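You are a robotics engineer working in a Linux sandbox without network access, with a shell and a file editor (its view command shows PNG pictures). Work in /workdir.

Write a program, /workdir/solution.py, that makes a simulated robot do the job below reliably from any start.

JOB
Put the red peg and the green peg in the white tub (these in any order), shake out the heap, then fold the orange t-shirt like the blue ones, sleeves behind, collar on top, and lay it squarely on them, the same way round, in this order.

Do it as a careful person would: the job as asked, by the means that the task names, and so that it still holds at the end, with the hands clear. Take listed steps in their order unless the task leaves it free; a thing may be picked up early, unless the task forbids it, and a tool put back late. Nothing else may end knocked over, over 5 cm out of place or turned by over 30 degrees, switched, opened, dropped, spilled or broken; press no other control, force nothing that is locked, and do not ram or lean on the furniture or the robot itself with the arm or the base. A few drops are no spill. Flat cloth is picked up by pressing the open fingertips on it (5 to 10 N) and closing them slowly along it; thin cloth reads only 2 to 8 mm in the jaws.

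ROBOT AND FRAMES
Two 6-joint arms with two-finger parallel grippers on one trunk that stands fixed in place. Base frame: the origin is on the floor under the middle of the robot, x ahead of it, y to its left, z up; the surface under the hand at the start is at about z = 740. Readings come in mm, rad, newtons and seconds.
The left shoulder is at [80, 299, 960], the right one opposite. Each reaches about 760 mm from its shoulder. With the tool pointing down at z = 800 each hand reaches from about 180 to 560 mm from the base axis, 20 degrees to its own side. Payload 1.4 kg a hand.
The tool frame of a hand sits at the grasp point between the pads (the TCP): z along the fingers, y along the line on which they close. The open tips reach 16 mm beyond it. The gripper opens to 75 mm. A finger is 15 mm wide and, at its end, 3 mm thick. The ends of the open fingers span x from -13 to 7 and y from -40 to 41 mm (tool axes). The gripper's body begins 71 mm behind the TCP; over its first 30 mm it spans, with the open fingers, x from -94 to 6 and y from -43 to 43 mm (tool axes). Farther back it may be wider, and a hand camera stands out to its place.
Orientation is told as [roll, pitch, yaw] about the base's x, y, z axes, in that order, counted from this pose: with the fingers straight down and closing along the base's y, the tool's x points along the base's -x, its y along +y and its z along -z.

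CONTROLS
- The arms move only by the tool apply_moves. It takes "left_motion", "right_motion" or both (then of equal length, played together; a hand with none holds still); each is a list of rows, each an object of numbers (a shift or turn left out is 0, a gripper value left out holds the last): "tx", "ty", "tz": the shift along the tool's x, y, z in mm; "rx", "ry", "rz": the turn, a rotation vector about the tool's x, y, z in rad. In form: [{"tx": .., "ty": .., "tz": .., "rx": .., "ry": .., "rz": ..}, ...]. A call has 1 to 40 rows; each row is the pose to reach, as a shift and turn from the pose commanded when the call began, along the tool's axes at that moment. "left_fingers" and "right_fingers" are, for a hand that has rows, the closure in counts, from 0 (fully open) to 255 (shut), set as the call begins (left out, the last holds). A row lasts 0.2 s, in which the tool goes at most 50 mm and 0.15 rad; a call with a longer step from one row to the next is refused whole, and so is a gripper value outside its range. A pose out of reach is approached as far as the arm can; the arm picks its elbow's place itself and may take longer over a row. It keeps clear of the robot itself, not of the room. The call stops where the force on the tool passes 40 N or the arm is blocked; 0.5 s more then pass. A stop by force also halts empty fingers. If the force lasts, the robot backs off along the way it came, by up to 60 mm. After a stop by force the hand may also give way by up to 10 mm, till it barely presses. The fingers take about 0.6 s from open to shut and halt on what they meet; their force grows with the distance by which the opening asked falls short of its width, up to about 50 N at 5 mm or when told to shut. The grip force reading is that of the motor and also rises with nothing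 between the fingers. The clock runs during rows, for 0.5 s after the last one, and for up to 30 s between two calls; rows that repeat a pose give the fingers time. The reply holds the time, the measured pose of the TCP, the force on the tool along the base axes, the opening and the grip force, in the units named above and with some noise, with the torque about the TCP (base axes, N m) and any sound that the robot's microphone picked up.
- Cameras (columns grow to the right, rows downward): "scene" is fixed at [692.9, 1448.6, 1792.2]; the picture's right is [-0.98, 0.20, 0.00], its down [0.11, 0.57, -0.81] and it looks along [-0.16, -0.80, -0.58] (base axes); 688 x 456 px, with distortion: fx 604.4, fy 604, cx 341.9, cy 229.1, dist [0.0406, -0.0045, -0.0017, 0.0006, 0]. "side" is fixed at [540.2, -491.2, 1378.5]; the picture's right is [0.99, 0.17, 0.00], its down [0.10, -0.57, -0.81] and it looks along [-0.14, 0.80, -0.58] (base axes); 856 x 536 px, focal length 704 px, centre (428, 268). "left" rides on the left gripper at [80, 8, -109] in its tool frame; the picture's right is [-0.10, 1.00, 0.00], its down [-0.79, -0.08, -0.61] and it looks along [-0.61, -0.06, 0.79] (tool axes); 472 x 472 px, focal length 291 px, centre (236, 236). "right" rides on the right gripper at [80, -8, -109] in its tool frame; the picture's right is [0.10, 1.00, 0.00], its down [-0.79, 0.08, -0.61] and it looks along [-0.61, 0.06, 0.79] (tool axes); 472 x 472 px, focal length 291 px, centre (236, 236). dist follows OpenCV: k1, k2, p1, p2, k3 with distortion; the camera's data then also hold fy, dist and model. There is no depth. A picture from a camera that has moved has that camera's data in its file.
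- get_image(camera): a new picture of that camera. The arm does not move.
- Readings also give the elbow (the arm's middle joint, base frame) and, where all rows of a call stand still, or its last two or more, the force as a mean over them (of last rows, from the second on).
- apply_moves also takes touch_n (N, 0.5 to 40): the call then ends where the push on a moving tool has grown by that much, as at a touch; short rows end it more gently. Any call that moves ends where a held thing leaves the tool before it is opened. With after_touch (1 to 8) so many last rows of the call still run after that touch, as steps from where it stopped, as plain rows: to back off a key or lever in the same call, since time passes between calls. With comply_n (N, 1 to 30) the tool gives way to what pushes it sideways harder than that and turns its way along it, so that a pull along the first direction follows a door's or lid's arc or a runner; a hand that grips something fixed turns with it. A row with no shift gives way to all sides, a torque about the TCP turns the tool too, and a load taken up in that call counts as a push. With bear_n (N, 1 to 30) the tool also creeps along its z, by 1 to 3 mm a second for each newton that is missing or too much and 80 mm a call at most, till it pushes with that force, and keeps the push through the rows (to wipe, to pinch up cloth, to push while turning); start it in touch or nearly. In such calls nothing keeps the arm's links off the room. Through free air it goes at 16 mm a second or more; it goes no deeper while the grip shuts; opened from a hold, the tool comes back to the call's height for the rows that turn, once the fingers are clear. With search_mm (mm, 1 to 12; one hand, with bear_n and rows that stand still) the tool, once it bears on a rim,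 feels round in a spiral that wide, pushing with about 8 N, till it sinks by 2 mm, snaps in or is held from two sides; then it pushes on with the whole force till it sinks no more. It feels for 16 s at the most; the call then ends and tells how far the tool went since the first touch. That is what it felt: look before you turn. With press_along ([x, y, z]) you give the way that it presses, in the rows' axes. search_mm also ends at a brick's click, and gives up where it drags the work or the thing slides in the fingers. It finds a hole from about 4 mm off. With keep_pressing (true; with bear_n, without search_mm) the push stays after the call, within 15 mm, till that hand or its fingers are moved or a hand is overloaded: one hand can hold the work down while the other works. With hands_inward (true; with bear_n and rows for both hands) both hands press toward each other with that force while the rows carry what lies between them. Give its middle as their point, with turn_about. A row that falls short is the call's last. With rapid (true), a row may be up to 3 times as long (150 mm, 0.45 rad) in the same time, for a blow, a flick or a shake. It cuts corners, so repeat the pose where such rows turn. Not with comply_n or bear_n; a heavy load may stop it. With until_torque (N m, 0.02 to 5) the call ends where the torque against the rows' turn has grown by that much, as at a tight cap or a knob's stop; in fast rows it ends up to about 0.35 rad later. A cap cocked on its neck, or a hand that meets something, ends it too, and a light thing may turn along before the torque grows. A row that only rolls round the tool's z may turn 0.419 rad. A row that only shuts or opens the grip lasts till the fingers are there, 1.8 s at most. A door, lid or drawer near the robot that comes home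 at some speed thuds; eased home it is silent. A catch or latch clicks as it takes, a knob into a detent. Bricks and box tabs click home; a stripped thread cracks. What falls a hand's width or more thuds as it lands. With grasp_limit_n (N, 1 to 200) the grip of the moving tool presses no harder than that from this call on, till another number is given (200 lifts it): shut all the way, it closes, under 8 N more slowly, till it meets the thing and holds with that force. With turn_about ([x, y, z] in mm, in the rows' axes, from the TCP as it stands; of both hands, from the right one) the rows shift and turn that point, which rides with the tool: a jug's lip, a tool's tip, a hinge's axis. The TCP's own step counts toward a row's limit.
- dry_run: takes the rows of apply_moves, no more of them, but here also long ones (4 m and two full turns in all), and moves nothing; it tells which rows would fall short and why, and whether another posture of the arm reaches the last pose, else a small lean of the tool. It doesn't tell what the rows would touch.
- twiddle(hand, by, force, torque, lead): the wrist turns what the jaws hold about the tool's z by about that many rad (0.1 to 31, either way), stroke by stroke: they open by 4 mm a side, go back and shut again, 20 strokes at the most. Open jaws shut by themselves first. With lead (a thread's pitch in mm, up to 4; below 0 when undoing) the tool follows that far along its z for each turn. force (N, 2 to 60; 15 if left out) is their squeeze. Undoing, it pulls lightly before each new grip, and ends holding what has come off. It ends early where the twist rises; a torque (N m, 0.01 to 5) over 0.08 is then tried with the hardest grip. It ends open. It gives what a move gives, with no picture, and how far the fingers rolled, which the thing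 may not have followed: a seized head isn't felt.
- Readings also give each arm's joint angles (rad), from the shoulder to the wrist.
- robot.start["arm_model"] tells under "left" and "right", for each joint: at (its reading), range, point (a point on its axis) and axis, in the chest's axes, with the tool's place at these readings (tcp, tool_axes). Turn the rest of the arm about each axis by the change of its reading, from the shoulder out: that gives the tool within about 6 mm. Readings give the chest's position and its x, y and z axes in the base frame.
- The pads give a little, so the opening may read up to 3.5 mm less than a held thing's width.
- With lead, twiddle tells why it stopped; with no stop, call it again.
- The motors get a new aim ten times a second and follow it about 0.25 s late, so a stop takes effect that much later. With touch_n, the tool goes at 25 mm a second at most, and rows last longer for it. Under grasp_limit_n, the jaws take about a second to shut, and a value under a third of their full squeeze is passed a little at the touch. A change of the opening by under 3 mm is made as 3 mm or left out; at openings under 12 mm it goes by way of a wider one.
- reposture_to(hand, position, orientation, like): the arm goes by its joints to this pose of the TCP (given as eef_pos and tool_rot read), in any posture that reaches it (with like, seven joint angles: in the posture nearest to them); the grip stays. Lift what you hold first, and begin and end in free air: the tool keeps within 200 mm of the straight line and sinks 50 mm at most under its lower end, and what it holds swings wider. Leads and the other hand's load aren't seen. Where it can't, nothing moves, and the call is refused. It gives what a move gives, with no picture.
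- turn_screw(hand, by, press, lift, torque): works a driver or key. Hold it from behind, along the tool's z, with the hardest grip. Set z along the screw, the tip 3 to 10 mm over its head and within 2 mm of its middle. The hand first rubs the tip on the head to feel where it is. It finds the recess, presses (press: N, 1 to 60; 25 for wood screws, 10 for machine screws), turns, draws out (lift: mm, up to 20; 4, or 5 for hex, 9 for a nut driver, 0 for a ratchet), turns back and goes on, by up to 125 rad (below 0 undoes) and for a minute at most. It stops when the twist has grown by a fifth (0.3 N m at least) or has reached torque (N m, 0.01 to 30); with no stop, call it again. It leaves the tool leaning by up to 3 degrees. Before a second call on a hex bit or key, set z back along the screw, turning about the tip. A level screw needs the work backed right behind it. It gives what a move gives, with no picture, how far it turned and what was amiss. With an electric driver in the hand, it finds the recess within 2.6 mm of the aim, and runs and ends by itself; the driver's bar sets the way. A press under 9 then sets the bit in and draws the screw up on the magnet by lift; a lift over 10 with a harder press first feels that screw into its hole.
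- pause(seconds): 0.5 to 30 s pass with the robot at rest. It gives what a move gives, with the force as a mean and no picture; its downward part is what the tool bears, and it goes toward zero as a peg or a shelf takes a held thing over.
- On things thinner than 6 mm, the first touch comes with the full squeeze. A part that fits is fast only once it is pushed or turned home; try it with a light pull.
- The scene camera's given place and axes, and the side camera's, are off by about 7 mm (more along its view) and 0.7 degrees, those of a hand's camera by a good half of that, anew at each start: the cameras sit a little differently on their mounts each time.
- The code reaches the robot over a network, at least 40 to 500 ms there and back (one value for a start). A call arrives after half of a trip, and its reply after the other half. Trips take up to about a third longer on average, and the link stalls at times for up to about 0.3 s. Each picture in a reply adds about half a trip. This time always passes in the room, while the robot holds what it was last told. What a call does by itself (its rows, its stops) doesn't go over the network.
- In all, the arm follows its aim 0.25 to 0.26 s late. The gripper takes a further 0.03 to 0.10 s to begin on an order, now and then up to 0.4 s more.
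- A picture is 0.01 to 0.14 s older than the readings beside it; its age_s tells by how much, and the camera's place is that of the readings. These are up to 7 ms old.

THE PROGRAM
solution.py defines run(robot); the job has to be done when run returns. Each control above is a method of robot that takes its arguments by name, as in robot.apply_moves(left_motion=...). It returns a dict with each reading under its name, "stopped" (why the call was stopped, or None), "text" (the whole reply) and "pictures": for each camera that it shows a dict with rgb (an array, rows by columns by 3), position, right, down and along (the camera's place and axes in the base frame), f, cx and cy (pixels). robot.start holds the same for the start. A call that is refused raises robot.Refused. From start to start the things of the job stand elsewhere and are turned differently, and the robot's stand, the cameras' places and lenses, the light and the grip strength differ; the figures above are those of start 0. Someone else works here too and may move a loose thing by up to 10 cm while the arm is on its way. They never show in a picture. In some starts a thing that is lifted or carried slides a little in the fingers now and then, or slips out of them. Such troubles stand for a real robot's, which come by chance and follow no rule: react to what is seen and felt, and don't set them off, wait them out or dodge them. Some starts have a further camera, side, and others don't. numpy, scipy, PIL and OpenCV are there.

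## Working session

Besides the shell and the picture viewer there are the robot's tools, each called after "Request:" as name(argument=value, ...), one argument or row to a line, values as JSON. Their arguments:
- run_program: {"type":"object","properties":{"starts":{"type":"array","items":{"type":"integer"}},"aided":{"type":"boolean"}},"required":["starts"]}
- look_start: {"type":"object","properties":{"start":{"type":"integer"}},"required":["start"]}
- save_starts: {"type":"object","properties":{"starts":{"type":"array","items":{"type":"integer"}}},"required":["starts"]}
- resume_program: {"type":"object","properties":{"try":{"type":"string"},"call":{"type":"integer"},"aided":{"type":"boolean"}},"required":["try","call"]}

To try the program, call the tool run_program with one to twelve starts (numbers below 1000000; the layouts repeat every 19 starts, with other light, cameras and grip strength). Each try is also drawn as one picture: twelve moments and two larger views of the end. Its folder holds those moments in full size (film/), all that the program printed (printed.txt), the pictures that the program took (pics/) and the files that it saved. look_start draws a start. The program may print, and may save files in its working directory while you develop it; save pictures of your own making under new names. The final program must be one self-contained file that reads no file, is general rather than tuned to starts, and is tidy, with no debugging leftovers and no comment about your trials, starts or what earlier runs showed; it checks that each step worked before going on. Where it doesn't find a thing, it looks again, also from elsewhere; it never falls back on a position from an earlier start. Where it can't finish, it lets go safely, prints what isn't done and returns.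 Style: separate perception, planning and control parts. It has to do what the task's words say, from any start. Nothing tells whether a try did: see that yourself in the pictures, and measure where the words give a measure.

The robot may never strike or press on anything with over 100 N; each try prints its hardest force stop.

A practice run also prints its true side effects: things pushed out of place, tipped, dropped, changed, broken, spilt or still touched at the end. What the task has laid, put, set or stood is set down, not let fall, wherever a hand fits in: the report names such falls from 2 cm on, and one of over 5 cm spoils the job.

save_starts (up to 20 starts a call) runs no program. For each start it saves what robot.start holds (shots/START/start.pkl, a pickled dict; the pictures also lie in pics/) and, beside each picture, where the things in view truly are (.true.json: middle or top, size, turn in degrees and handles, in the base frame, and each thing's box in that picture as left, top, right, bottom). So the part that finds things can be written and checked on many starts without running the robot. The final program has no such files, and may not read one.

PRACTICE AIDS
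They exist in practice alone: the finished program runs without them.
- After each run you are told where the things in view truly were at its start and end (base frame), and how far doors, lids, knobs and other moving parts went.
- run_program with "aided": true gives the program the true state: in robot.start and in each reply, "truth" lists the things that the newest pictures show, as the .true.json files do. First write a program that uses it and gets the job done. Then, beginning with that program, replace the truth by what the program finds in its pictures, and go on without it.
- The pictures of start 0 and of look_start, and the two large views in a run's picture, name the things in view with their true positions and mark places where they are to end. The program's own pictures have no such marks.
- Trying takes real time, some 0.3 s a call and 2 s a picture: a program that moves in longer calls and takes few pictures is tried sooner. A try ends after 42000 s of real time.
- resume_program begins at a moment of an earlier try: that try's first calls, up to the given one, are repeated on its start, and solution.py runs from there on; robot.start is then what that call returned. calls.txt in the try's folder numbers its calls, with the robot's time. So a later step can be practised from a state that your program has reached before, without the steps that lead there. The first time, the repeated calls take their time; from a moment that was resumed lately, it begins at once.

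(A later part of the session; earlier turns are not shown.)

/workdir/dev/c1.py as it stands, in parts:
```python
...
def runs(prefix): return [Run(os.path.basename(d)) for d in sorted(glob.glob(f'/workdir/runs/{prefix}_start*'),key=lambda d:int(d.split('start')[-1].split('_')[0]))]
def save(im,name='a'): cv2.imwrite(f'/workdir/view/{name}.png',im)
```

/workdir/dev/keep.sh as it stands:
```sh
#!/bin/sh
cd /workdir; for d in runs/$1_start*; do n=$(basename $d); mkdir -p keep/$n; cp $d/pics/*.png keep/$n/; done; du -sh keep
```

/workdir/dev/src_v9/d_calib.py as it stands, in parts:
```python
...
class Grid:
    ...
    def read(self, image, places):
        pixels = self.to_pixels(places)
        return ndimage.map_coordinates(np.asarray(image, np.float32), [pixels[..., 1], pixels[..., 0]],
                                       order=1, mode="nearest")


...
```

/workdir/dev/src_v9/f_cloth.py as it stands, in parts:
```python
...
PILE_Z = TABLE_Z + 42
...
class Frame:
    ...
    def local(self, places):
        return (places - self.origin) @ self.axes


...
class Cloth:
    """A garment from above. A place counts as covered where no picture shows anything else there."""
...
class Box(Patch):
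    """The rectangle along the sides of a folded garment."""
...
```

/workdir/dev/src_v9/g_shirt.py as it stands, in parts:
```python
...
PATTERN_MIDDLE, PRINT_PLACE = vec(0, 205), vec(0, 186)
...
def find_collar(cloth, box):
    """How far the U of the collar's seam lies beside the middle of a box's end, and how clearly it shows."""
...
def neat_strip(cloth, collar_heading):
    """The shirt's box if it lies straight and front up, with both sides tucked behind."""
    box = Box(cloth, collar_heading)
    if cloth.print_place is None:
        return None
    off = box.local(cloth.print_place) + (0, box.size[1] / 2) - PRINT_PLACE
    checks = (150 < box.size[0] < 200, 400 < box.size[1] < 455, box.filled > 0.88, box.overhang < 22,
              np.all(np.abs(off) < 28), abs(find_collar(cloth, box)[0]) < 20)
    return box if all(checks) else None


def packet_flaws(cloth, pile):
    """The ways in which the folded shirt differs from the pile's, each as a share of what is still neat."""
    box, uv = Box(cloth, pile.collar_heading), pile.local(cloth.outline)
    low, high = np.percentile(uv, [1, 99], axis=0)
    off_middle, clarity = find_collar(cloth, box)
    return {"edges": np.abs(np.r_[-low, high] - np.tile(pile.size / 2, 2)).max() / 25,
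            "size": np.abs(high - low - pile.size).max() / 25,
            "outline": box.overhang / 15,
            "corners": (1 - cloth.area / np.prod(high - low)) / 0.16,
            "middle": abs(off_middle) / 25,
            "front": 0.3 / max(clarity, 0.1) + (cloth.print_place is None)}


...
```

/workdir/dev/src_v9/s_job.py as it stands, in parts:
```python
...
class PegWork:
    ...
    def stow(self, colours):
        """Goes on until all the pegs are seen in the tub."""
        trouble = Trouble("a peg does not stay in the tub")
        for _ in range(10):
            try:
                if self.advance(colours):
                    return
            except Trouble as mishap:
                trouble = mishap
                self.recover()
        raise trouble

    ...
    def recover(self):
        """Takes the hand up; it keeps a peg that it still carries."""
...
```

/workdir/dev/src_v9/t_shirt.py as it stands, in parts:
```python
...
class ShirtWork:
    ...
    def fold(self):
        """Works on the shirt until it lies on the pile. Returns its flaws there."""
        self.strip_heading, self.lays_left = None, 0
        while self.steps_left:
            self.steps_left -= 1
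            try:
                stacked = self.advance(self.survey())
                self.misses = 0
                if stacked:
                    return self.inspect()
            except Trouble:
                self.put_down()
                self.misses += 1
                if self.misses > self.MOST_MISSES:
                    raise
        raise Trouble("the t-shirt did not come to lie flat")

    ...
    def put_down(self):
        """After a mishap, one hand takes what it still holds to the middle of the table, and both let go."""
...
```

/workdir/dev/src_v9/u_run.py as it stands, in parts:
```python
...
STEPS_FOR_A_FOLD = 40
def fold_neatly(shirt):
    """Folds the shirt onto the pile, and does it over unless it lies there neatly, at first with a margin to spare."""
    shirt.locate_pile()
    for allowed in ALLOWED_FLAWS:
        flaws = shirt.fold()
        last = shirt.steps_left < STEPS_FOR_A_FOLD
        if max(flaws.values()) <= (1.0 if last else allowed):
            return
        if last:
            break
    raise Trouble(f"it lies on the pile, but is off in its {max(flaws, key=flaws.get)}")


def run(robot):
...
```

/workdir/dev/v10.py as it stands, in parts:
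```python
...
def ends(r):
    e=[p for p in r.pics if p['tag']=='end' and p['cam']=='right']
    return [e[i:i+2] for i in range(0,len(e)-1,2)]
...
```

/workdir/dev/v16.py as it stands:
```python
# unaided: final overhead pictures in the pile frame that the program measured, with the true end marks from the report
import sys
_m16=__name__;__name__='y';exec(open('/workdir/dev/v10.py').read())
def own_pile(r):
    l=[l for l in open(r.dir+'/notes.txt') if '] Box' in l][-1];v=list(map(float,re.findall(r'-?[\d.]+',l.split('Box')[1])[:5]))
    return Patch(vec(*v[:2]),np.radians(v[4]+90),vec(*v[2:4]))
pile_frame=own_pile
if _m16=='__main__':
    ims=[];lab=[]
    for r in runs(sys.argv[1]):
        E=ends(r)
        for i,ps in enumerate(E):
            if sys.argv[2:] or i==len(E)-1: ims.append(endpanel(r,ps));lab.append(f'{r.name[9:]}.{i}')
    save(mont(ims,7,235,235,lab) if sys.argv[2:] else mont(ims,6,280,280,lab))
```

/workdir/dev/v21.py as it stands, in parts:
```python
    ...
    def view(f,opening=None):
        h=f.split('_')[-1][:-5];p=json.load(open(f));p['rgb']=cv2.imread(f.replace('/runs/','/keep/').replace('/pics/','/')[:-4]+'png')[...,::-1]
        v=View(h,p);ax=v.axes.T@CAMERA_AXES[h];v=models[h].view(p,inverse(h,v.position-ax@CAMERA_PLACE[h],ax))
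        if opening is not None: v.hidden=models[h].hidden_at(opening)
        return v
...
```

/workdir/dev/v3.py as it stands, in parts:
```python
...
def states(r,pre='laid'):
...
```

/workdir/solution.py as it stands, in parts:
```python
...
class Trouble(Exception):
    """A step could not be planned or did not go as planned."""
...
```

View /workdir/view/a.png

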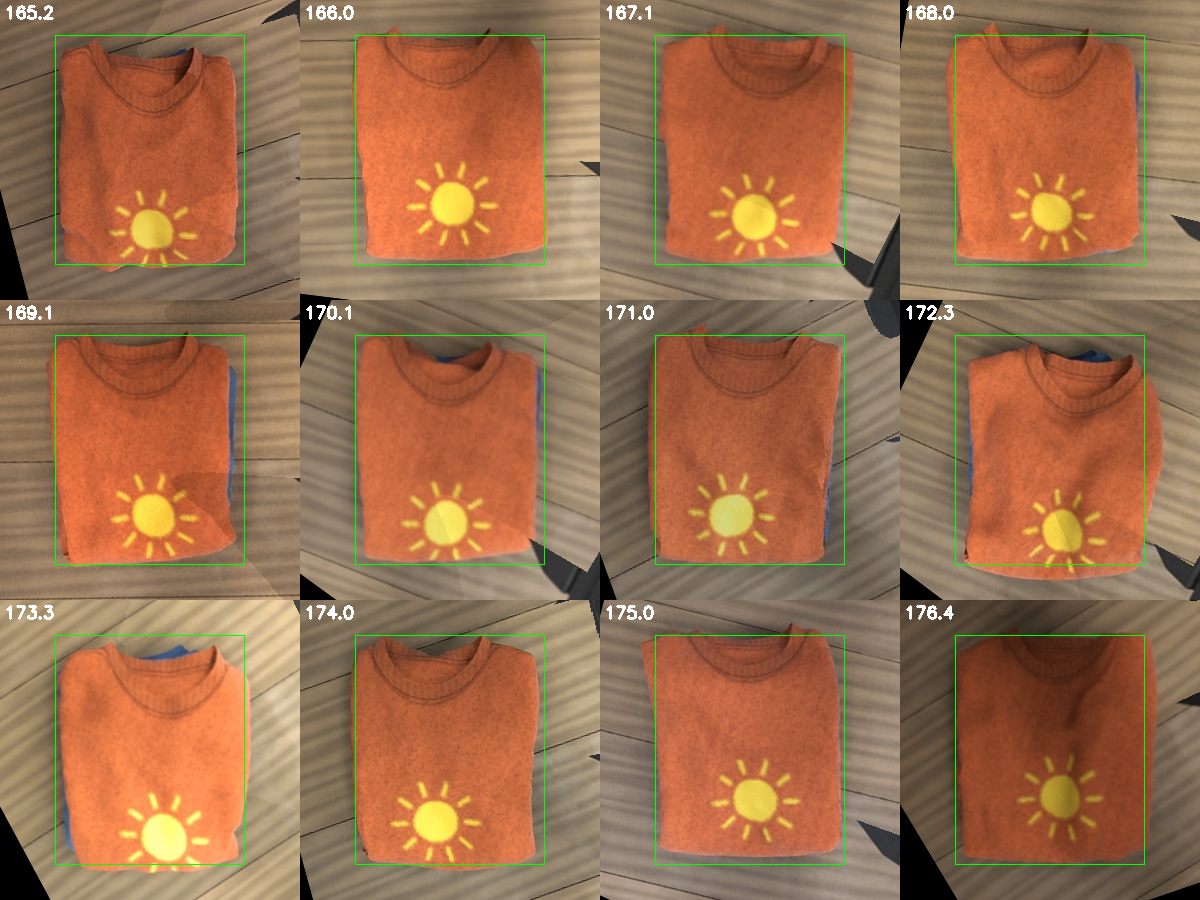

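```bash
cd /workdir && cat > dev/t83.py <<'EOF'
import sys
A=sys.argv[1:];__name__='z';exec(open('/workdir/dev/v16.py').read())
rows=[]
for r in [r for a in A for r in runs(a)]:
    f=own_pile(r);E=ends(r);N=open(r.dir+'/notes.txt').read();parts=re.split(r'\] S\d+ Cloth',N);i=0
    for ps in states(r,'s'):
        txt=parts[int(ps[0]['tag'][1:])]
        if 'stack Box' not in txt or 'END' not in txt: continue
        hd=float(re.findall(r'stack Box.*\] (-?\d+) over',txt)[0]);c=Cloth([r.view(p) for p in ps],z=751);b=Box(c,np.radians(hd))
        off=b.local(c.print_place)+(0,b.size[1]/2)-PRINT_PLACE
        uv=b.local(c.places);W=[]
        for v in (-160,-80,0,100,190):
            u=uv[np.abs(uv[:,1]-v)<10,0];W.append((u.min(),u.max()))
        W=np.array(W)
        e=Cloth([r.view(p) for p in E[i]],z=PILE_Z+11);eb=Box(e,f.collar_heading);fl=packet_flaws(e,f);lo,hi=np.percentile(f.local(e.outline),[1,99],axis=0)
        row=[np.sign(hd),b.size[0],find_collar(c,b)[0],find_collar(c,b)[0]-W[:3].mean(),off[0],W[0,1]-W[0,0],W[2,1]-W[2,0],W[4,1]-W[4,0],find_collar(e,eb)[0],hi[0]-lo[0],100*fl['corners'],100*max(fl.values())]
        print(r.name[9:],i,' '.join('%5.0f'%x for x in row));rows.append(row);i+=1
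rows=np.array(rows);np.save('/tmp/rows.npy',rows)
print('side width col col2 sun wtop wmid whem | endcol endw corners worst');print(np.round(np.corrcoef(rows.T)[8:,:8],2))
for s in(1,-1): print(s,(rows[:,0]==s).sum(),rows[rows[:,0]==s].mean(0).round(),rows[rows[:,0]==s].std(0).round())
EOF
python3 dev/t83.py 041 042
```

```text
133 0     1   164   -15   -15   -20   161   159   169   -22   199    75    90
133 1    -1   165     4     7    13   157   162   161     6   182    55    55
134 0    -1   173     3     2    -4   170   170   155     6   206    80    81
134 1    -1   171     0     0    -6   170   168   169     6   199    83    83
134 2     1   170     3     3   -10   169   166   173   -15   199   109   109
134 3    -1   169    -6    -6    -4   167   170   173     9   184    96    96
134 4    -1   176    -2     2    16   160   171   174    32   201    75   126
134 5    -1   169    -8    -8    -3   166   169   184   -10   184    65    71
135 0    -1   174   -14   -10    -2   157   164   192    -8   192    76    76
135 1     1   170    -8   -12    -5   154   165   183   -15   187    54    60
136 0     1   170     2    -1    -9   159   171   163   -14   184    60    60
137 0    -1   168    -4    -3    -4   157   165   182    -2   198    63    63
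138 0     1   167    -2    -4    -5   157   169   170    10   192   103   103
138 1    -1   175    -2    -1     4   165   173   193   -12   201    85    85
138 2    -1   170     0    -1    11   158   163   185     4   201    71    71
140 0    -1   178    -8    -1    -1   161   163   196     6   196    69    69
143 0    -1   183    20    12    14   164   166   205    30   211   107   120
143 1     1   190     4     2    -5   166   189   194    -4   197    75    75
144 0    -1   167     9     9     3   163   166   183     9   185    64    64
145 0     1   165    -9    -8   -12   160   166   179   -16   187    99    99
148 0     1   192   -15   -14    -2   189   197   155    32   229   120   145
148 1    -1   171    -3    -2     1   158   173   173     6   220    98   109
148 2    -1   177    -8    -4    -3   164   173   190     8   192    68    68
151 0     1   178     8     2    -6   161   173   180   -20   184    58    78
151 1    -1   161    14    19    13   146   158   162    27   184    84   108
151 2    -1   167     3     3    -0   166   167   185    15   187    61    76
151 3    -1   164     6     7     7   157   158   179    10   184    55    55
139 0     1   181    -4    -4   -12   179   181   192   -45   205    72   180
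139 1    -1   178    18    12    10   158   171   185    16   207    93    93
139 2    -1   171    16    17    14   169   169   188    20   195    77    78
141 0     1   182    20     7     1   150   164   182    20   204    63    78
142 0     1   170    20    20    -2   165   177   146    40   203    95   162
142 1    -1   183   -10    -4    -4   164   173   197    -8   196    57    57
146 0    -1   161     2     1    -2   154   165   160     0   190    73    73
147 0    -1   186    20    17    12   172   182   196    20   202    60    78
149 0    -1   175     6     7     1   166   176   192    -6   195    61    61
150 0     1   176     4    14     0   153   163   197     8   203   103   103
150 1    -1   174   -12   -10    -6   164   170   198   -16   194    55    66
153 0    -1   170     2     2     4   166   171   164    10   195    67    67
154 0     1   186    -9    -9   -10   178   178   195    12   214    91   107
154 1    -1   167    -9    -8    -3   161   168   192    -9   205   109   109
154 2    -1   170     4     4     5   165   170   174     4   191    84    84
154 3    -1   167     3     1     3   163   160   171     0   180    56    56
159 0    -1   165     4     5    -4   162   167   178   -15   191    57    60
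163 0     1   171    10    20     5   147   155   182     3   218   102   124
163 1    -1   168     0     1     8   160   169   182    10   205    89    89
163 2     1   177     6     6    -3   171   182   160     9   192    65    80
163 3     1   179    -4    -5    -0   162   179   198     2   191    73    73
164 0     1   174     0    -5   -15   157   167   187   -22   181    46    90
164 1    -1   172     2     1    12   158   173   171    -2   185    67    67
side width col col2 sun wtop wmid whem | endcol endw corners worst
[[-0.22  0.14  0.48  0.52  0.63  0.01  0.09 -0.26]
 [ 0.15  0.51  0.    0.04  0.06  0.31  0.35  0.08]
 [ 0.2   0.11 -0.02  0.04  0.02  0.16  0.15 -0.11]
 [ 0.4   0.25  0.06  0.09 -0.1   0.29  0.29 -0.14]]
1 18 [  1. 176.   1.  -0.  -6. 163. 172. 178.  -2. 198.  81. 101.] [ 0.  8. 10. 10.  6. 11. 10. 15. 21. 12. 21. 33.]
-1 32 [ -1. 171.   2.   2.   3. 162. 168. 181.   5. 195.  74.  79.] [ 0.  6.  9.  7.  7.  5.  5. 12. 12.  9. 15. 19.]
```

```bash
cd /workdir && cp solution.py dev/solution_043.py && python3 - <<'EOF'
def sub(f,a,b):
    s=open(f).read();assert s.count(a)==1,(f,a,s.count(a));open(f,'w').write(s.replace(a,b))
sub('src/g_shirt.py','abs(find_collar(cloth, box)[0]) < 20)','abs(find_collar(cloth, box)[0]) < 15)')
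sub('src/g_shirt.py','abs(off_middle) / 25','abs(off_middle) / 21')
sub('src/s_job.py','''                trouble = mishap
                self.recover()
''','''                print(f"Setback with the pegs: {mishap}.")
                trouble = mishap
                self.recover()
''')
sub('src/t_shirt.py','''            except Trouble:
                self.put_down()
''','''            except Trouble as mishap:
                print(f"Setback with the t-shirt: {mishap}.")
                self.put_down()
''')
sub('src/u_run.py','''        last = shirt.steps_left < STEPS_FOR_A_FOLD
        if max(flaws.values()) <= (1.0 if last else allowed):
            return
        if last:
            break
    raise Trouble(f"it lies on the pile, but is off in its {max(flaws, key=flaws.get)}")
''','''        last = shirt.steps_left < STEPS_FOR_A_FOLD
        if max(flaws.values()) <= (1.0 if last else allowed):
            return
        print(f"The folded t-shirt is off in its {max(flaws, key=flaws.get)}.")
        if last:
            break
    raise Trouble("it lies on the pile, but not neatly")
''')
EOF
cat src/*.py > solution.py && python3 -m py_compile solution.py && diff dev/solution_043.py solution.py; sed -n 1,40p dev/fake.py | cut -c1-160; timeout 500 python3 dev/fake.py 0 2>&1 | tail -5
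```

```text
852c852
<               np.all(np.abs(off) < 28), abs(find_collar(cloth, box)[0]) < 20)
---
>               np.all(np.abs(off) < 28), abs(find_collar(cloth, box)[0]) < 15)
865c865
<             "middle": abs(off_middle) / 25,
---
>             "middle": abs(off_middle) / 21,
1654a1655
>                 print(f"Setback with the pegs: {mishap}.")
1871c1872,1873
<             except Trouble:
---
>             except Trouble as mishap:
>                 print(f"Setback with the t-shirt: {mishap}.")
2038a2041
>         print(f"The folded t-shirt is off in its {max(flaws, key=flaws.get)}.")
2041c2044
<     raise Trouble(f"it lies on the pile, but is off in its {max(flaws, key=flaws.get)}")
---
>     raise Trouble("it lies on the pile, but not neatly")
# kinematic fake robot with a crude shirt: flat pattern that is folded by reflection / re-laid
import sys,os,pickle,time
os.makedirs('/tmp/f_start%s'%sys.argv[1],exist_ok=True);os.chdir('/tmp/f_start%s'%sys.argv[1])
exec(open('/workdir/dev/c1.py').read())
ref=Run('005_start0');N=int(sys.argv[1]);rng=np.random.default_rng(N)
exec(compile(open('/workdir/solution.py').read(),'/workdir/solution.py','exec'))
class Fake:
    class Refused(Exception): pass
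    def __init__(s):
        s.start=pickle.load(open(f'/workdir/shots/0/start.pkl','rb')); s.r=dict(s.start); s.q={h:np.delete(s.r[h+'_joint angles'],2) for h in HANDS}; s.t=0
        s.g=Grid((100,920),(-700,520),2,745); s.uv=PATTERN_GRID.to_table(pixels_of(PATTERN_MASK)); s.P=(s.uv-PATTERN_MIDDLE)*0.4@flat_turn(rng.uniform(0,6.3)).T
        s.pile=Frame(vec(rng.uniform(455,505),rng.uniform(-430,-330)),np.radians(rng.uniform(-25,30)+90)); s.truth=None; s.held={}; s.top=0; s.gap=99
    def tip(s,h): return ArmModel(h).pose(s.q[h])[0]
    def let_go(s):
        now={h:s.tip(h)[:2] for h in s.held}
        if len(now)==2 and s.top>400:
            s.lays+=1; y=np.mean([p[1] for p in now.values()])
            if s.lays==1:
                s.P=Frame(vec(200,y),-np.pi/2).place(s.uv); s.P[:,0]=295+np.abs(s.P[:,0]-295); s.sun=N%2==0
            else:
                left=now['left'][0]<now['right'][0]; a=np.radians(175 if left else 5)+rng.normal()*0.04; s.sun=s.lays>2 or N%3==0
                s.P=(s.uv-PATTERN_MIDDLE)@flat_turn(a).T+(445+rng.normal()*6,y+(60 if left else -60))
        elif len(now)==2 and np.linalg.norm(now['left']-now['right'])>250:
            m=np.mean(list(now.values()),0); left=s.P[s.uv[:,1]<50,1].mean()>s.P[:,1].mean(); s.P=(np.clip(s.uv-(0,222),(-85,-999),(85,999))*(-1 if left else 1)
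        elif now: s.P=s.pile.place(np.mgrid[-90:90:2,-110:110:2].reshape(2,-1).T)
        s.held={}; s.top=0
    def apply_moves(s,**kw):
        if any(kw.get(h+'_fingers',255)<255 for h in s.held): s.let_go()
        QQ={h:s.q[h][None] for h in HANDS}
        for h in HANDS:
            if h+'_motion' not in kw: continue
            if kw.get(h+'_fingers')==255: s.held[h]=s.tip(h)[:2]
            p,R=forward(h,s.q[h]); n=len(kw[h+'_motion']); Q=[s.q[h]]
            for row in kw[h+'_motion']:
                v=list(row.values()); q=inverse(h,p+R@v[:3],R@turn(v[3:])); assert joint_room(q)>-1e-6,q; Q.append(q)
            assert row_load(h,np.array(Q))<=(3.05 if kw.get('rapid') else 1.02),row_load(h,np.array(Q))
            if room_gap(h,np.array(Q)).min()<0: print('ROOM',round(s.t),room_gap(h,np.array(Q)).min())
            s.q[h]=q; s.r[h+'_joint angles']=np.insert(q,2,0); QQ[h]=np.array(Q)
            if h in s.held: s.top=max(s.top,s.tip(h)[2]-740)
            if h+'_fingers' in kw: s.r[h+'_width']=max(4,75-75*kw[h+'_fingers']/255)
[43 96s 0m] stack Box([471.  28.] [166. 415.] -38 over 4 fill 0.99)
[43 96s 0m] slant 20 swing 79.99999999994934 half 57 l 0/30/-0 9/70/15 9/93/15 -23/67/26 r 0/-23/-0 -27/-26/21 -18/-21/27 -23/-0/40
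[47 103s 0m]   pinched ('l', [485, 89], 'jaw', -38, 'w', 4) ('r', [415, -1], 'jaw', 142, 'w', 4)
[57 121s 0m] END e0.60 s0.49 o0.14 c0.10 f0.08 p0.00
 4
```

Request:
run_program(
  starts=[177,178,179,180,181,182,183,184,185,186,187,188],
)

```text
start 177: the program ran to its end; ended at 1421 s after 515 calls; force stops 0; side effects: none; picture: runs/044_start177/film.png
truly, at the start (base frame, mm): red peg middle [483.0, 269.0, 748.0], turned -86.0 degrees; peg tub top [505.0, 418.0, 744.0], turned -72.0 degrees; green peg middle [539.0, 270.0, 748.0], turned -81.0 degrees; orange t-shirt middle [582.0, -11.0, 767.0], its own corners (two of the hem, then the upper outer ends) [[598.0, -42.0, 745.0], [603.0, -15.0, 741.0], [671.0, 49.0, 741.0], [486.0, -34.0, 742.0]], the middle of its top edge [570.0, 34.0, 743.0], 22% lying open; white tub middle [505.0, 418.0, 763.0], turned -72.0 degrees; folded blue t-shirt middle [466.0, -367.0, 771.0], turned -82.0 degrees
truly, at the end (base frame, mm): red peg middle [500.0, 437.0, 752.0], turned 22.0 degrees; peg tub top [509.0, 419.0, 744.0], turned -72.0 degrees; green peg middle [516.0, 406.0, 752.0], turned -168.0 degrees; orange t-shirt middle [456.0, -367.0, 795.0], its own corners (two of the hem, then the upper outer ends) [[539.0, -303.0, 783.0], [525.0, -422.0, 783.0], [516.0, -320.0, 797.0], [500.0, -358.0, 793.0]], the middle of its top edge [565.0, -358.0, 783.0], 28% lying open
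Setback with the t-shirt: the cloth is not between the fingers.
Setback with the t-shirt: the cloth is not between the fingers.
The folded t-shirt is off in its middle.
The folded t-shirt is off in its corners.
The folded t-shirt is off in its middle.
The folded t-shirt is off in its corners.
The folded t-shirt is off in its middle.
Done.

start 178: the program ran to its end; ended at 421 s after 169 calls; force stops 0; side effects: none; picture: runs/044_start178/film.png
truly, at the start (base frame, mm): red peg middle [514.0, 251.0, 748.0], turned -89.0 degrees; peg tub top [509.0, 434.0, 744.0], turned -78.0 degrees; green peg middle [578.0, 283.0, 748.0], turned -80.0 degrees; orange t-shirt middle [598.0, -19.0, 770.0], its own corners (two of the hem, then the upper outer ends) [[590.0, 52.0, 742.0], [596.0, -3.0, 741.0], [496.0, -55.0, 741.0], [673.0, 41.0, 741.0]], the middle of its top edge [571.0, -104.0, 745.0], 20% lying open; white tub middle [509.0, 434.0, 763.0], turned -78.0 degrees; folded blue t-shirt middle [493.0, -359.0, 771.0], turned -103.0 degrees
truly, at the end (base frame, mm): red peg middle [502.0, 458.0, 752.0], turned 14.0 degrees; peg tub top [512.0, 436.0, 744.0], turned -76.0 degrees; green peg middle [517.0, 424.0, 752.0], turned -166.0 degrees; orange t-shirt middle [489.0, -354.0, 795.0], its own corners (two of the hem, then the upper outer ends) [[589.0, -309.0, 786.0], [560.0, -436.0, 787.0], [510.0, -329.0, 793.0], [544.0, -392.0, 798.0]], the middle of its top edge [592.0, -373.0, 785.0], 28% lying open
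Done.

start 179: the program ran to its end; ended at 213 s after 105 calls; force stops 0; side effects: none; picture: runs/044_start179/film.png
truly, at the start (base frame, mm): red peg middle [485.0, 281.0, 748.0], turned -87.0 degrees; peg tub top [486.0, 412.0, 744.0], turned -79.0 degrees; green peg middle [562.0, 255.0, 748.0], turned -88.0 degrees; orange t-shirt middle [588.0, -9.0, 767.0], its own corners (two of the hem, then the upper outer ends) [[572.0, 22.0, 745.0], [567.0, -5.0, 741.0], [499.0, -69.0, 741.0], [684.0, 14.0, 742.0]], the middle of its top edge [600.0, -54.0, 743.0], 22% lying open; white tub middle [486.0, 412.0, 763.0], turned -79.0 degrees
truly, at the end (base frame, mm): red peg middle [486.0, 438.0, 752.0], turned 25.0 degrees; peg tub top [496.0, 422.0, 744.0], turned -73.0 degrees; green peg middle [498.0, 410.0, 752.0], turned -163.0 degrees; orange t-shirt middle [488.0, -381.0, 794.0], its own corners (two of the hem, then the upper outer ends) [[551.0, -309.0, 785.0], [560.0, -391.0, 790.0], [548.0, -335.0, 785.0], [559.0, -428.0, 794.0]], the middle of its top edge [604.0, -360.0, 773.0], 29% lying open
Done.

start 180: the program ran to its end; ended at 811 s after 321 calls; force stops 0; side effects: none; picture: runs/044_start180/film.png
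truly, at the start (base frame, mm): red peg middle [502.0, 278.0, 748.0], turned -82.0 degrees; peg tub top [541.0, 408.0, 744.0], turned -87.0 degrees; green peg middle [585.0, 250.0, 748.0], turned -83.0 degrees; orange t-shirt middle [572.0, -1.0, 770.0], its own corners (two of the hem, then the upper outer ends) [[580.0, -72.0, 742.0], [574.0, -17.0, 741.0], [674.0, 35.0, 741.0], [497.0, -61.0, 741.0]], the middle of its top edge [599.0, 84.0, 745.0], 20% lying open; white tub middle [541.0, 408.0, 763.0], turned -87.0 degrees; folded blue t-shirt middle [479.0, -355.0, 771.0], turned -83.0 degrees
truly, at the end (base frame, mm): red peg middle [533.0, 428.0, 752.0], turned 16.0 degrees; peg tub top [545.0, 411.0, 744.0], turned -83.0 degrees; green peg middle [552.0, 401.0, 752.0], turned -166.0 degrees; orange t-shirt middle [476.0, -350.0, 793.0], its own corners (two of the hem, then the upper outer ends) [[556.0, -255.0, 782.0], [561.0, -387.0, 790.0], [547.0, -313.0, 797.0], [526.0, -379.0, 799.0]], the middle of its top edge [588.0, -324.0, 782.0], 28% lying open
The folded t-shirt is off in its middle.
Setback with the t-shirt: stopped in row 10 (right hand): the held thing left the tool; the commanded pose is now the measured one.
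Setback with the t-shirt: a move fell short.
The folded t-shirt is off in its corners.
Setback with the t-shirt: stopped in row 20 (left hand): the held thing left the tool; the commanded pose is now the measured one.
Done.

start 181: the program ran to its end; ended at 497 s after 211 calls; force stops 0; side effects: none; picture: runs/044_start181/film.png
truly, at the start (base frame, mm): red peg middle [502.0, 283.0, 748.0], turned -92.0 degrees; peg tub top [487.0, 412.0, 744.0], turned -92.0 degrees; green peg middle [578.0, 281.0, 748.0], turned -105.0 degrees; orange t-shirt middle [598.0, -19.0, 770.0], its own corners (two of the hem, then the upper outer ends) [[590.0, 52.0, 742.0], [596.0, -3.0, 741.0], [496.0, -55.0, 741.0], [673.0, 41.0, 741.0]], the middle of its top edge [571.0, -104.0, 745.0], 20% lying open; white tub middle [487.0, 412.0, 763.0], turned -92.0 degrees
truly, at the end (base frame, mm): red peg middle [489.0, 434.0, 752.0], turned 24.0 degrees; peg tub top [501.0, 414.0, 744.0], turned -89.0 degrees; green peg middle [502.0, 403.0, 752.0], turned 13.0 degrees; orange t-shirt middle [475.0, -381.0, 795.0], its own corners (two of the hem, then the upper outer ends) [[552.0, -376.0, 792.0], [540.0, -449.0, 783.0], [542.0, -348.0, 801.0], [531.0, -386.0, 794.0]], the middle of its top edge [583.0, -388.0, 783.0], 28% lying open
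Done.

start 182: the program ran to its end; ended at 514 s after 213 calls; force stops 0; side effects: none; picture: runs/044_start182/film.png
truly, at the start (base frame, mm): red peg middle [496.0, 209.0, 748.0], turned -77.0 degrees; peg tub top [515.0, 356.0, 744.0], turned -100.0 degrees; green peg middle [584.0, 219.0, 748.0], turned -87.0 degrees; orange t-shirt middle [588.0, -59.0, 767.0], its own corners (two of the hem, then the upper outer ends) [[572.0, -28.0, 745.0], [567.0, -55.0, 741.0], [499.0, -119.0, 741.0], [684.0, -36.0, 742.0]], the middle of its top edge [600.0, -104.0, 743.0], 22% lying open; white tub middle [515.0, 356.0, 763.0], turned -100.0 degrees
truly, at the end (base frame, mm): red peg middle [509.0, 378.0, 752.0], turned 11.0 degrees; peg tub top [516.0, 357.0, 744.0], turned -100.0 degrees; green peg middle [515.0, 346.0, 752.0], turned -174.0 degrees; orange t-shirt middle [480.0, -423.0, 795.0], its own corners (two of the hem, then the upper outer ends) [[557.0, -331.0, 787.0], [571.0, -422.0, 794.0], [506.0, -380.0, 800.0], [534.0, -435.0, 798.0]], the middle of its top edge [587.0, -406.0, 783.0], 27% lying open
Setback with the t-shirt: the cloth is not between the fingers.
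Done.

start 183: the program ran to its end; ended at 296 s after 135 calls; force stops 0; side effects: none; picture: runs/044_start183/film.png
truly, at the start (base frame, mm): red peg middle [469.0, 265.0, 748.0], turned -109.0 degrees; peg tub top [533.0, 414.0, 744.0], turned -75.0 degrees; green peg middle [571.0, 254.0, 748.0], turned -70.0 degrees; orange t-shirt middle [582.0, -11.0, 767.0], its own corners (two of the hem, then the upper outer ends) [[598.0, -42.0, 745.0], [603.0, -15.0, 741.0], [671.0, 49.0, 741.0], [486.0, -34.0, 742.0]], the middle of its top edge [570.0, 34.0, 743.0], 22% lying open; white tub middle [533.0, 414.0, 763.0], turned -75.0 degrees
truly, at the end (base frame, mm): red peg middle [539.0, 431.0, 752.0], turned -170.0 degrees; peg tub top [538.0, 415.0, 744.0], turned -79.0 degrees; green peg middle [546.0, 401.0, 752.0], turned -169.0 degrees; orange t-shirt middle [468.0, -397.0, 795.0], its own corners (two of the hem, then the upper outer ends) [[549.0, -344.0, 787.0], [541.0, -446.0, 785.0], [507.0, -407.0, 792.0], [518.0, -451.0, 795.0]], the middle of its top edge [581.0, -417.0, 783.0], 27% lying open
Done.

start 184: the program ran to its end; ended at 203 s after 106 calls; force stops 0; side effects: none; picture: runs/044_start184/film.png
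truly, at the start (base frame, mm): red peg middle [514.0, 254.0, 748.0], turned -90.0 degrees; peg tub top [515.0, 442.0, 744.0], turned -87.0 degrees; green peg middle [571.0, 282.0, 748.0], turned -76.0 degrees; orange t-shirt middle [572.0, -1.0, 770.0], its own corners (two of the hem, then the upper outer ends) [[580.0, -72.0, 742.0], [574.0, -17.0, 741.0], [674.0, 35.0, 741.0], [497.0, -61.0, 741.0]], the middle of its top edge [599.0, 84.0, 745.0], 20% lying open; brown carton back wall middle [425.0, 34.0, 675.0], turned to 89.8 degrees (shut 90.0, open 0.0); white tub middle [515.0, 442.0, 763.0], turned -87.0 degrees
truly, at the end (base frame, mm): red peg middle [507.0, 466.0, 752.0], turned 26.0 degrees; peg tub top [519.0, 447.0, 744.0], turned -83.0 degrees; green peg middle [518.0, 437.0, 752.0], turned -162.0 degrees; orange t-shirt middle [489.0, -409.0, 794.0], its own corners (two of the hem, then the upper outer ends) [[563.0, -356.0, 789.0], [568.0, -426.0, 786.0], [561.0, -342.0, 788.0], [542.0, -422.0, 803.0]], the middle of its top edge [592.0, -367.0, 773.0], 29% lying open
truly, parts that move: brown carton back wall turns from 90 (shut) to 0 (open) degrees: 89.8 at the start, 89.8 to 89.8 on the way, 89.8 at the end
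Done.

start 185: the program ran to its end; ended at 237 s after 108 calls; force stops 0; side effects: none; picture: runs/044_start185/film.png
truly, at the start (base frame, mm): red peg middle [498.0, 325.0, 748.0], turned -91.0 degrees; peg tub top [505.0, 463.0, 744.0], turned -82.0 degrees; green peg middle [554.0, 306.0, 748.0], turned -99.0 degrees; orange t-shirt middle [598.0, 31.0, 770.0], its own corners (two of the hem, then the upper outer ends) [[590.0, 102.0, 742.0], [596.0, 47.0, 741.0], [496.0, -5.0, 741.0], [673.0, 91.0, 741.0]], the middle of its top edge [571.0, -54.0, 745.0], 20% lying open; white tub middle [505.0, 463.0, 763.0], turned -82.0 degrees; folded blue t-shirt middle [477.0, -338.0, 771.0], turned -91.0 degrees
truly, at the end (base frame, mm): red peg middle [505.0, 489.0, 752.0], turned -161.0 degrees; peg tub top [509.0, 465.0, 744.0], turned -82.0 degrees; green peg middle [513.0, 456.0, 752.0], turned 18.0 degrees; orange t-shirt middle [480.0, -337.0, 795.0], its own corners (two of the hem, then the upper outer ends) [[570.0, -317.0, 784.0], [554.0, -414.0, 791.0], [525.0, -276.0, 793.0], [546.0, -358.0, 788.0]], the middle of its top edge [594.0, -346.0, 778.0], 28% lying open
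Done.

start 186: the program ran to its end; ended at 398 s after 159 calls; force stops 0; side effects: none; picture: runs/044_start186/film.png
truly, at the start (base frame, mm): red peg middle [508.0, 320.0, 748.0], turned -87.0 degrees; peg tub top [486.0, 467.0, 744.0], turned -117.0 degrees; green peg middle [576.0, 317.0, 748.0], turned -100.0 degrees; orange t-shirt middle [598.0, 41.0, 769.0], its own corners (two of the hem, then the upper outer ends) [[635.0, 25.0, 741.0], [584.0, 22.0, 741.0], [483.0, 22.0, 741.0], [639.0, 100.0, 741.0]], the middle of its top edge [576.0, 33.0, 789.0], 20% lying open; white tub middle [486.0, 467.0, 763.0], turned -117.0 degrees; folded blue t-shirt middle [462.0, -321.0, 771.0], turned -105.0 degrees; folded blue t-shirt middle [469.0, -332.0, 750.0], turned -107.0 degrees
truly, at the end (base frame, mm): red peg middle [478.0, 492.0, 752.0], turned 27.0 degrees; peg tub top [490.0, 473.0, 744.0], turned -113.0 degrees; green peg middle [493.0, 459.0, 752.0], turned 23.0 degrees; orange t-shirt middle [457.0, -326.0, 795.0], its own corners (two of the hem, then the upper outer ends) [[538.0, -328.0, 794.0], [525.0, -388.0, 797.0], [488.0, -318.0, 793.0], [527.0, -364.0, 801.0]], the middle of its top edge [560.0, -361.0, 786.0], 28% lying open
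Setback with the t-shirt: the cloth is not between the fingers.
Done.

start 187: the program ran to its end; ended at 419 s after 367 calls; force stops 0; side effects: none; picture: runs/044_start187/film.png
truly, at the start (base frame, mm): red peg middle [471.0, 288.0, 748.0], turned -51.0 degrees; peg tub top [497.0, 441.0, 744.0], turned -87.0 degrees; green peg middle [549.0, 259.0, 748.0], turned -97.0 degrees; orange t-shirt middle [588.0, -9.0, 767.0], its own corners (two of the hem, then the upper outer ends) [[572.0, 22.0, 745.0], [567.0, -5.0, 741.0], [499.0, -69.0, 741.0], [684.0, 14.0, 742.0]], the middle of its top edge [600.0, -54.0, 743.0], 22% lying open; white tub middle [497.0, 441.0, 763.0], turned -87.0 degrees; brown carton back wall middle [425.0, 34.0, 675.0], turned to 89.8 degrees (shut 90.0, open 0.0); folded blue t-shirt middle [464.0, -368.0, 771.0], turned -96.0 degrees
truly, at the end (base frame, mm): red peg middle [490.0, 462.0, 752.0], turned 19.0 degrees; peg tub top [501.0, 444.0, 744.0], turned -89.0 degrees; green peg middle [503.0, 431.0, 752.0], turned 10.0 degrees; orange t-shirt middle [588.0, -9.0, 767.0], its own corners (two of the hem, then the upper outer ends) [[572.0, 22.0, 745.0], [567.0, -5.0, 741.0], [499.0, -69.0, 741.0], [684.0, 14.0, 742.0]], the middle of its top edge [600.0, -54.0, 743.0], 22% lying open
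truly, parts that move: brown carton back wall turns from 90 (shut) to 0 (open) degrees: 89.8 at the start, 89.8 to 89.8 on the way, 89.8 at the end
Setback with the pegs: the tub was not found.
Setback with the pegs: the tub was not found.
Setback with the pegs: the tub was not found.
Setback with the pegs: the tub was not found.
Setback with the pegs: the tub was not found.
Setback with the pegs: the tub was not found.
Setback with the pegs: the tub was not found.
Setback with the pegs: the tub was not found.
Not done: putting the pegs in the tub; folding the t-shirt onto the pile (the tub was not found).

start 188: the program ran to its end; ended at 257 s after 113 calls; force stops 0; side effects: none; picture: runs/044_start188/film.png
truly, at the start (base frame, mm): red peg middle [485.0, 289.0, 748.0], turned -94.0 degrees; peg tub top [541.0, 414.0, 744.0], turned -93.0 degrees; green peg middle [537.0, 273.0, 748.0], turned -102.0 degrees; orange t-shirt middle [588.0, -9.0, 767.0], its own corners (two of the hem, then the upper outer ends) [[572.0, 22.0, 745.0], [567.0, -5.0, 741.0], [499.0, -69.0, 741.0], [684.0, 14.0, 742.0]], the middle of its top edge [600.0, -54.0, 743.0], 22% lying open; white tub middle [541.0, 414.0, 763.0], turned -93.0 degrees
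truly, at the end (base frame, mm): red peg middle [526.0, 430.0, 752.0], turned -160.0 degrees; peg tub top [535.0, 414.0, 744.0], turned -93.0 degrees; green peg middle [533.0, 402.0, 752.0], turned -163.0 degrees; orange t-shirt middle [458.0, -381.0, 794.0], its own corners (two of the hem, then the upper outer ends) [[540.0, -364.0, 788.0], [532.0, -451.0, 790.0], [521.0, -325.0, 801.0], [500.0, -370.0, 787.0]], the middle of its top edge [571.0, -389.0, 783.0], 27% lying open
Done.
```

```bash
cd /workdir && ls runs/044_start187/pics | wc -l && dev/keep.sh 044; ls runs/044_start187/pics/*.png | xargs -n1 basename | tr '\n' ' ' | cut -c1-900; python3 - <<'EOF'
import glob,cv2,numpy as np
fs=[f for f in sorted(glob.glob('/workdir/keep/044_start187/*_left.png'))][8:20]
ims=[]
for f in fs:
    im=cv2.resize(cv2.imread(f),(380,380),interpolation=cv2.INTER_AREA);cv2.putText(im,f.split('/')[-1],(5,25),0,0.7,(255,255,255),2);ims.append(im)
cv2.imwrite('/workdir/view/a.png',np.vstack([np.hstack(ims[i:i+4]) for i in range(0,12,4)]))
EOF
```

```text
384
2.0G	keep
000_left.png 000_right.png 000_scene.png 000_side.png 004_left.png 005_right.png 008_left.png 009_right.png 011_left.png 012_right.png 014_left.png 015_right.png 018_left.png 019_right.png 021_left.png 022_right.png 024_left.png 025_right.png 028_left.png 030_left.png 036_left.png 039_left.png 041_left.png 042_right.png 043_scene.png 045_left.png 051_left.png 054_left.png 056_left.png 057_right.png 058_scene.png 060_left.png 062_left.png 065_left.png 067_left.png 070_left.png 072_left.png 078_left.png 081_left.png 083_left.png 084_right.png 085_scene.png 087_left.png 089_left.png 092_left.png 094_left.png 097_left.png 099_left.png 101_left.png 104_left.png 106_left.png 108_left.png 112_left.png 114_left.png 117_left.png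 119_left.png 120_right.png 121_scene.png 123_left.png 125_left.png 127_left.png 130_left.png 132_left.png 134_left.png 136_left.png 139_left.png 141_left.png 143_left.png
```

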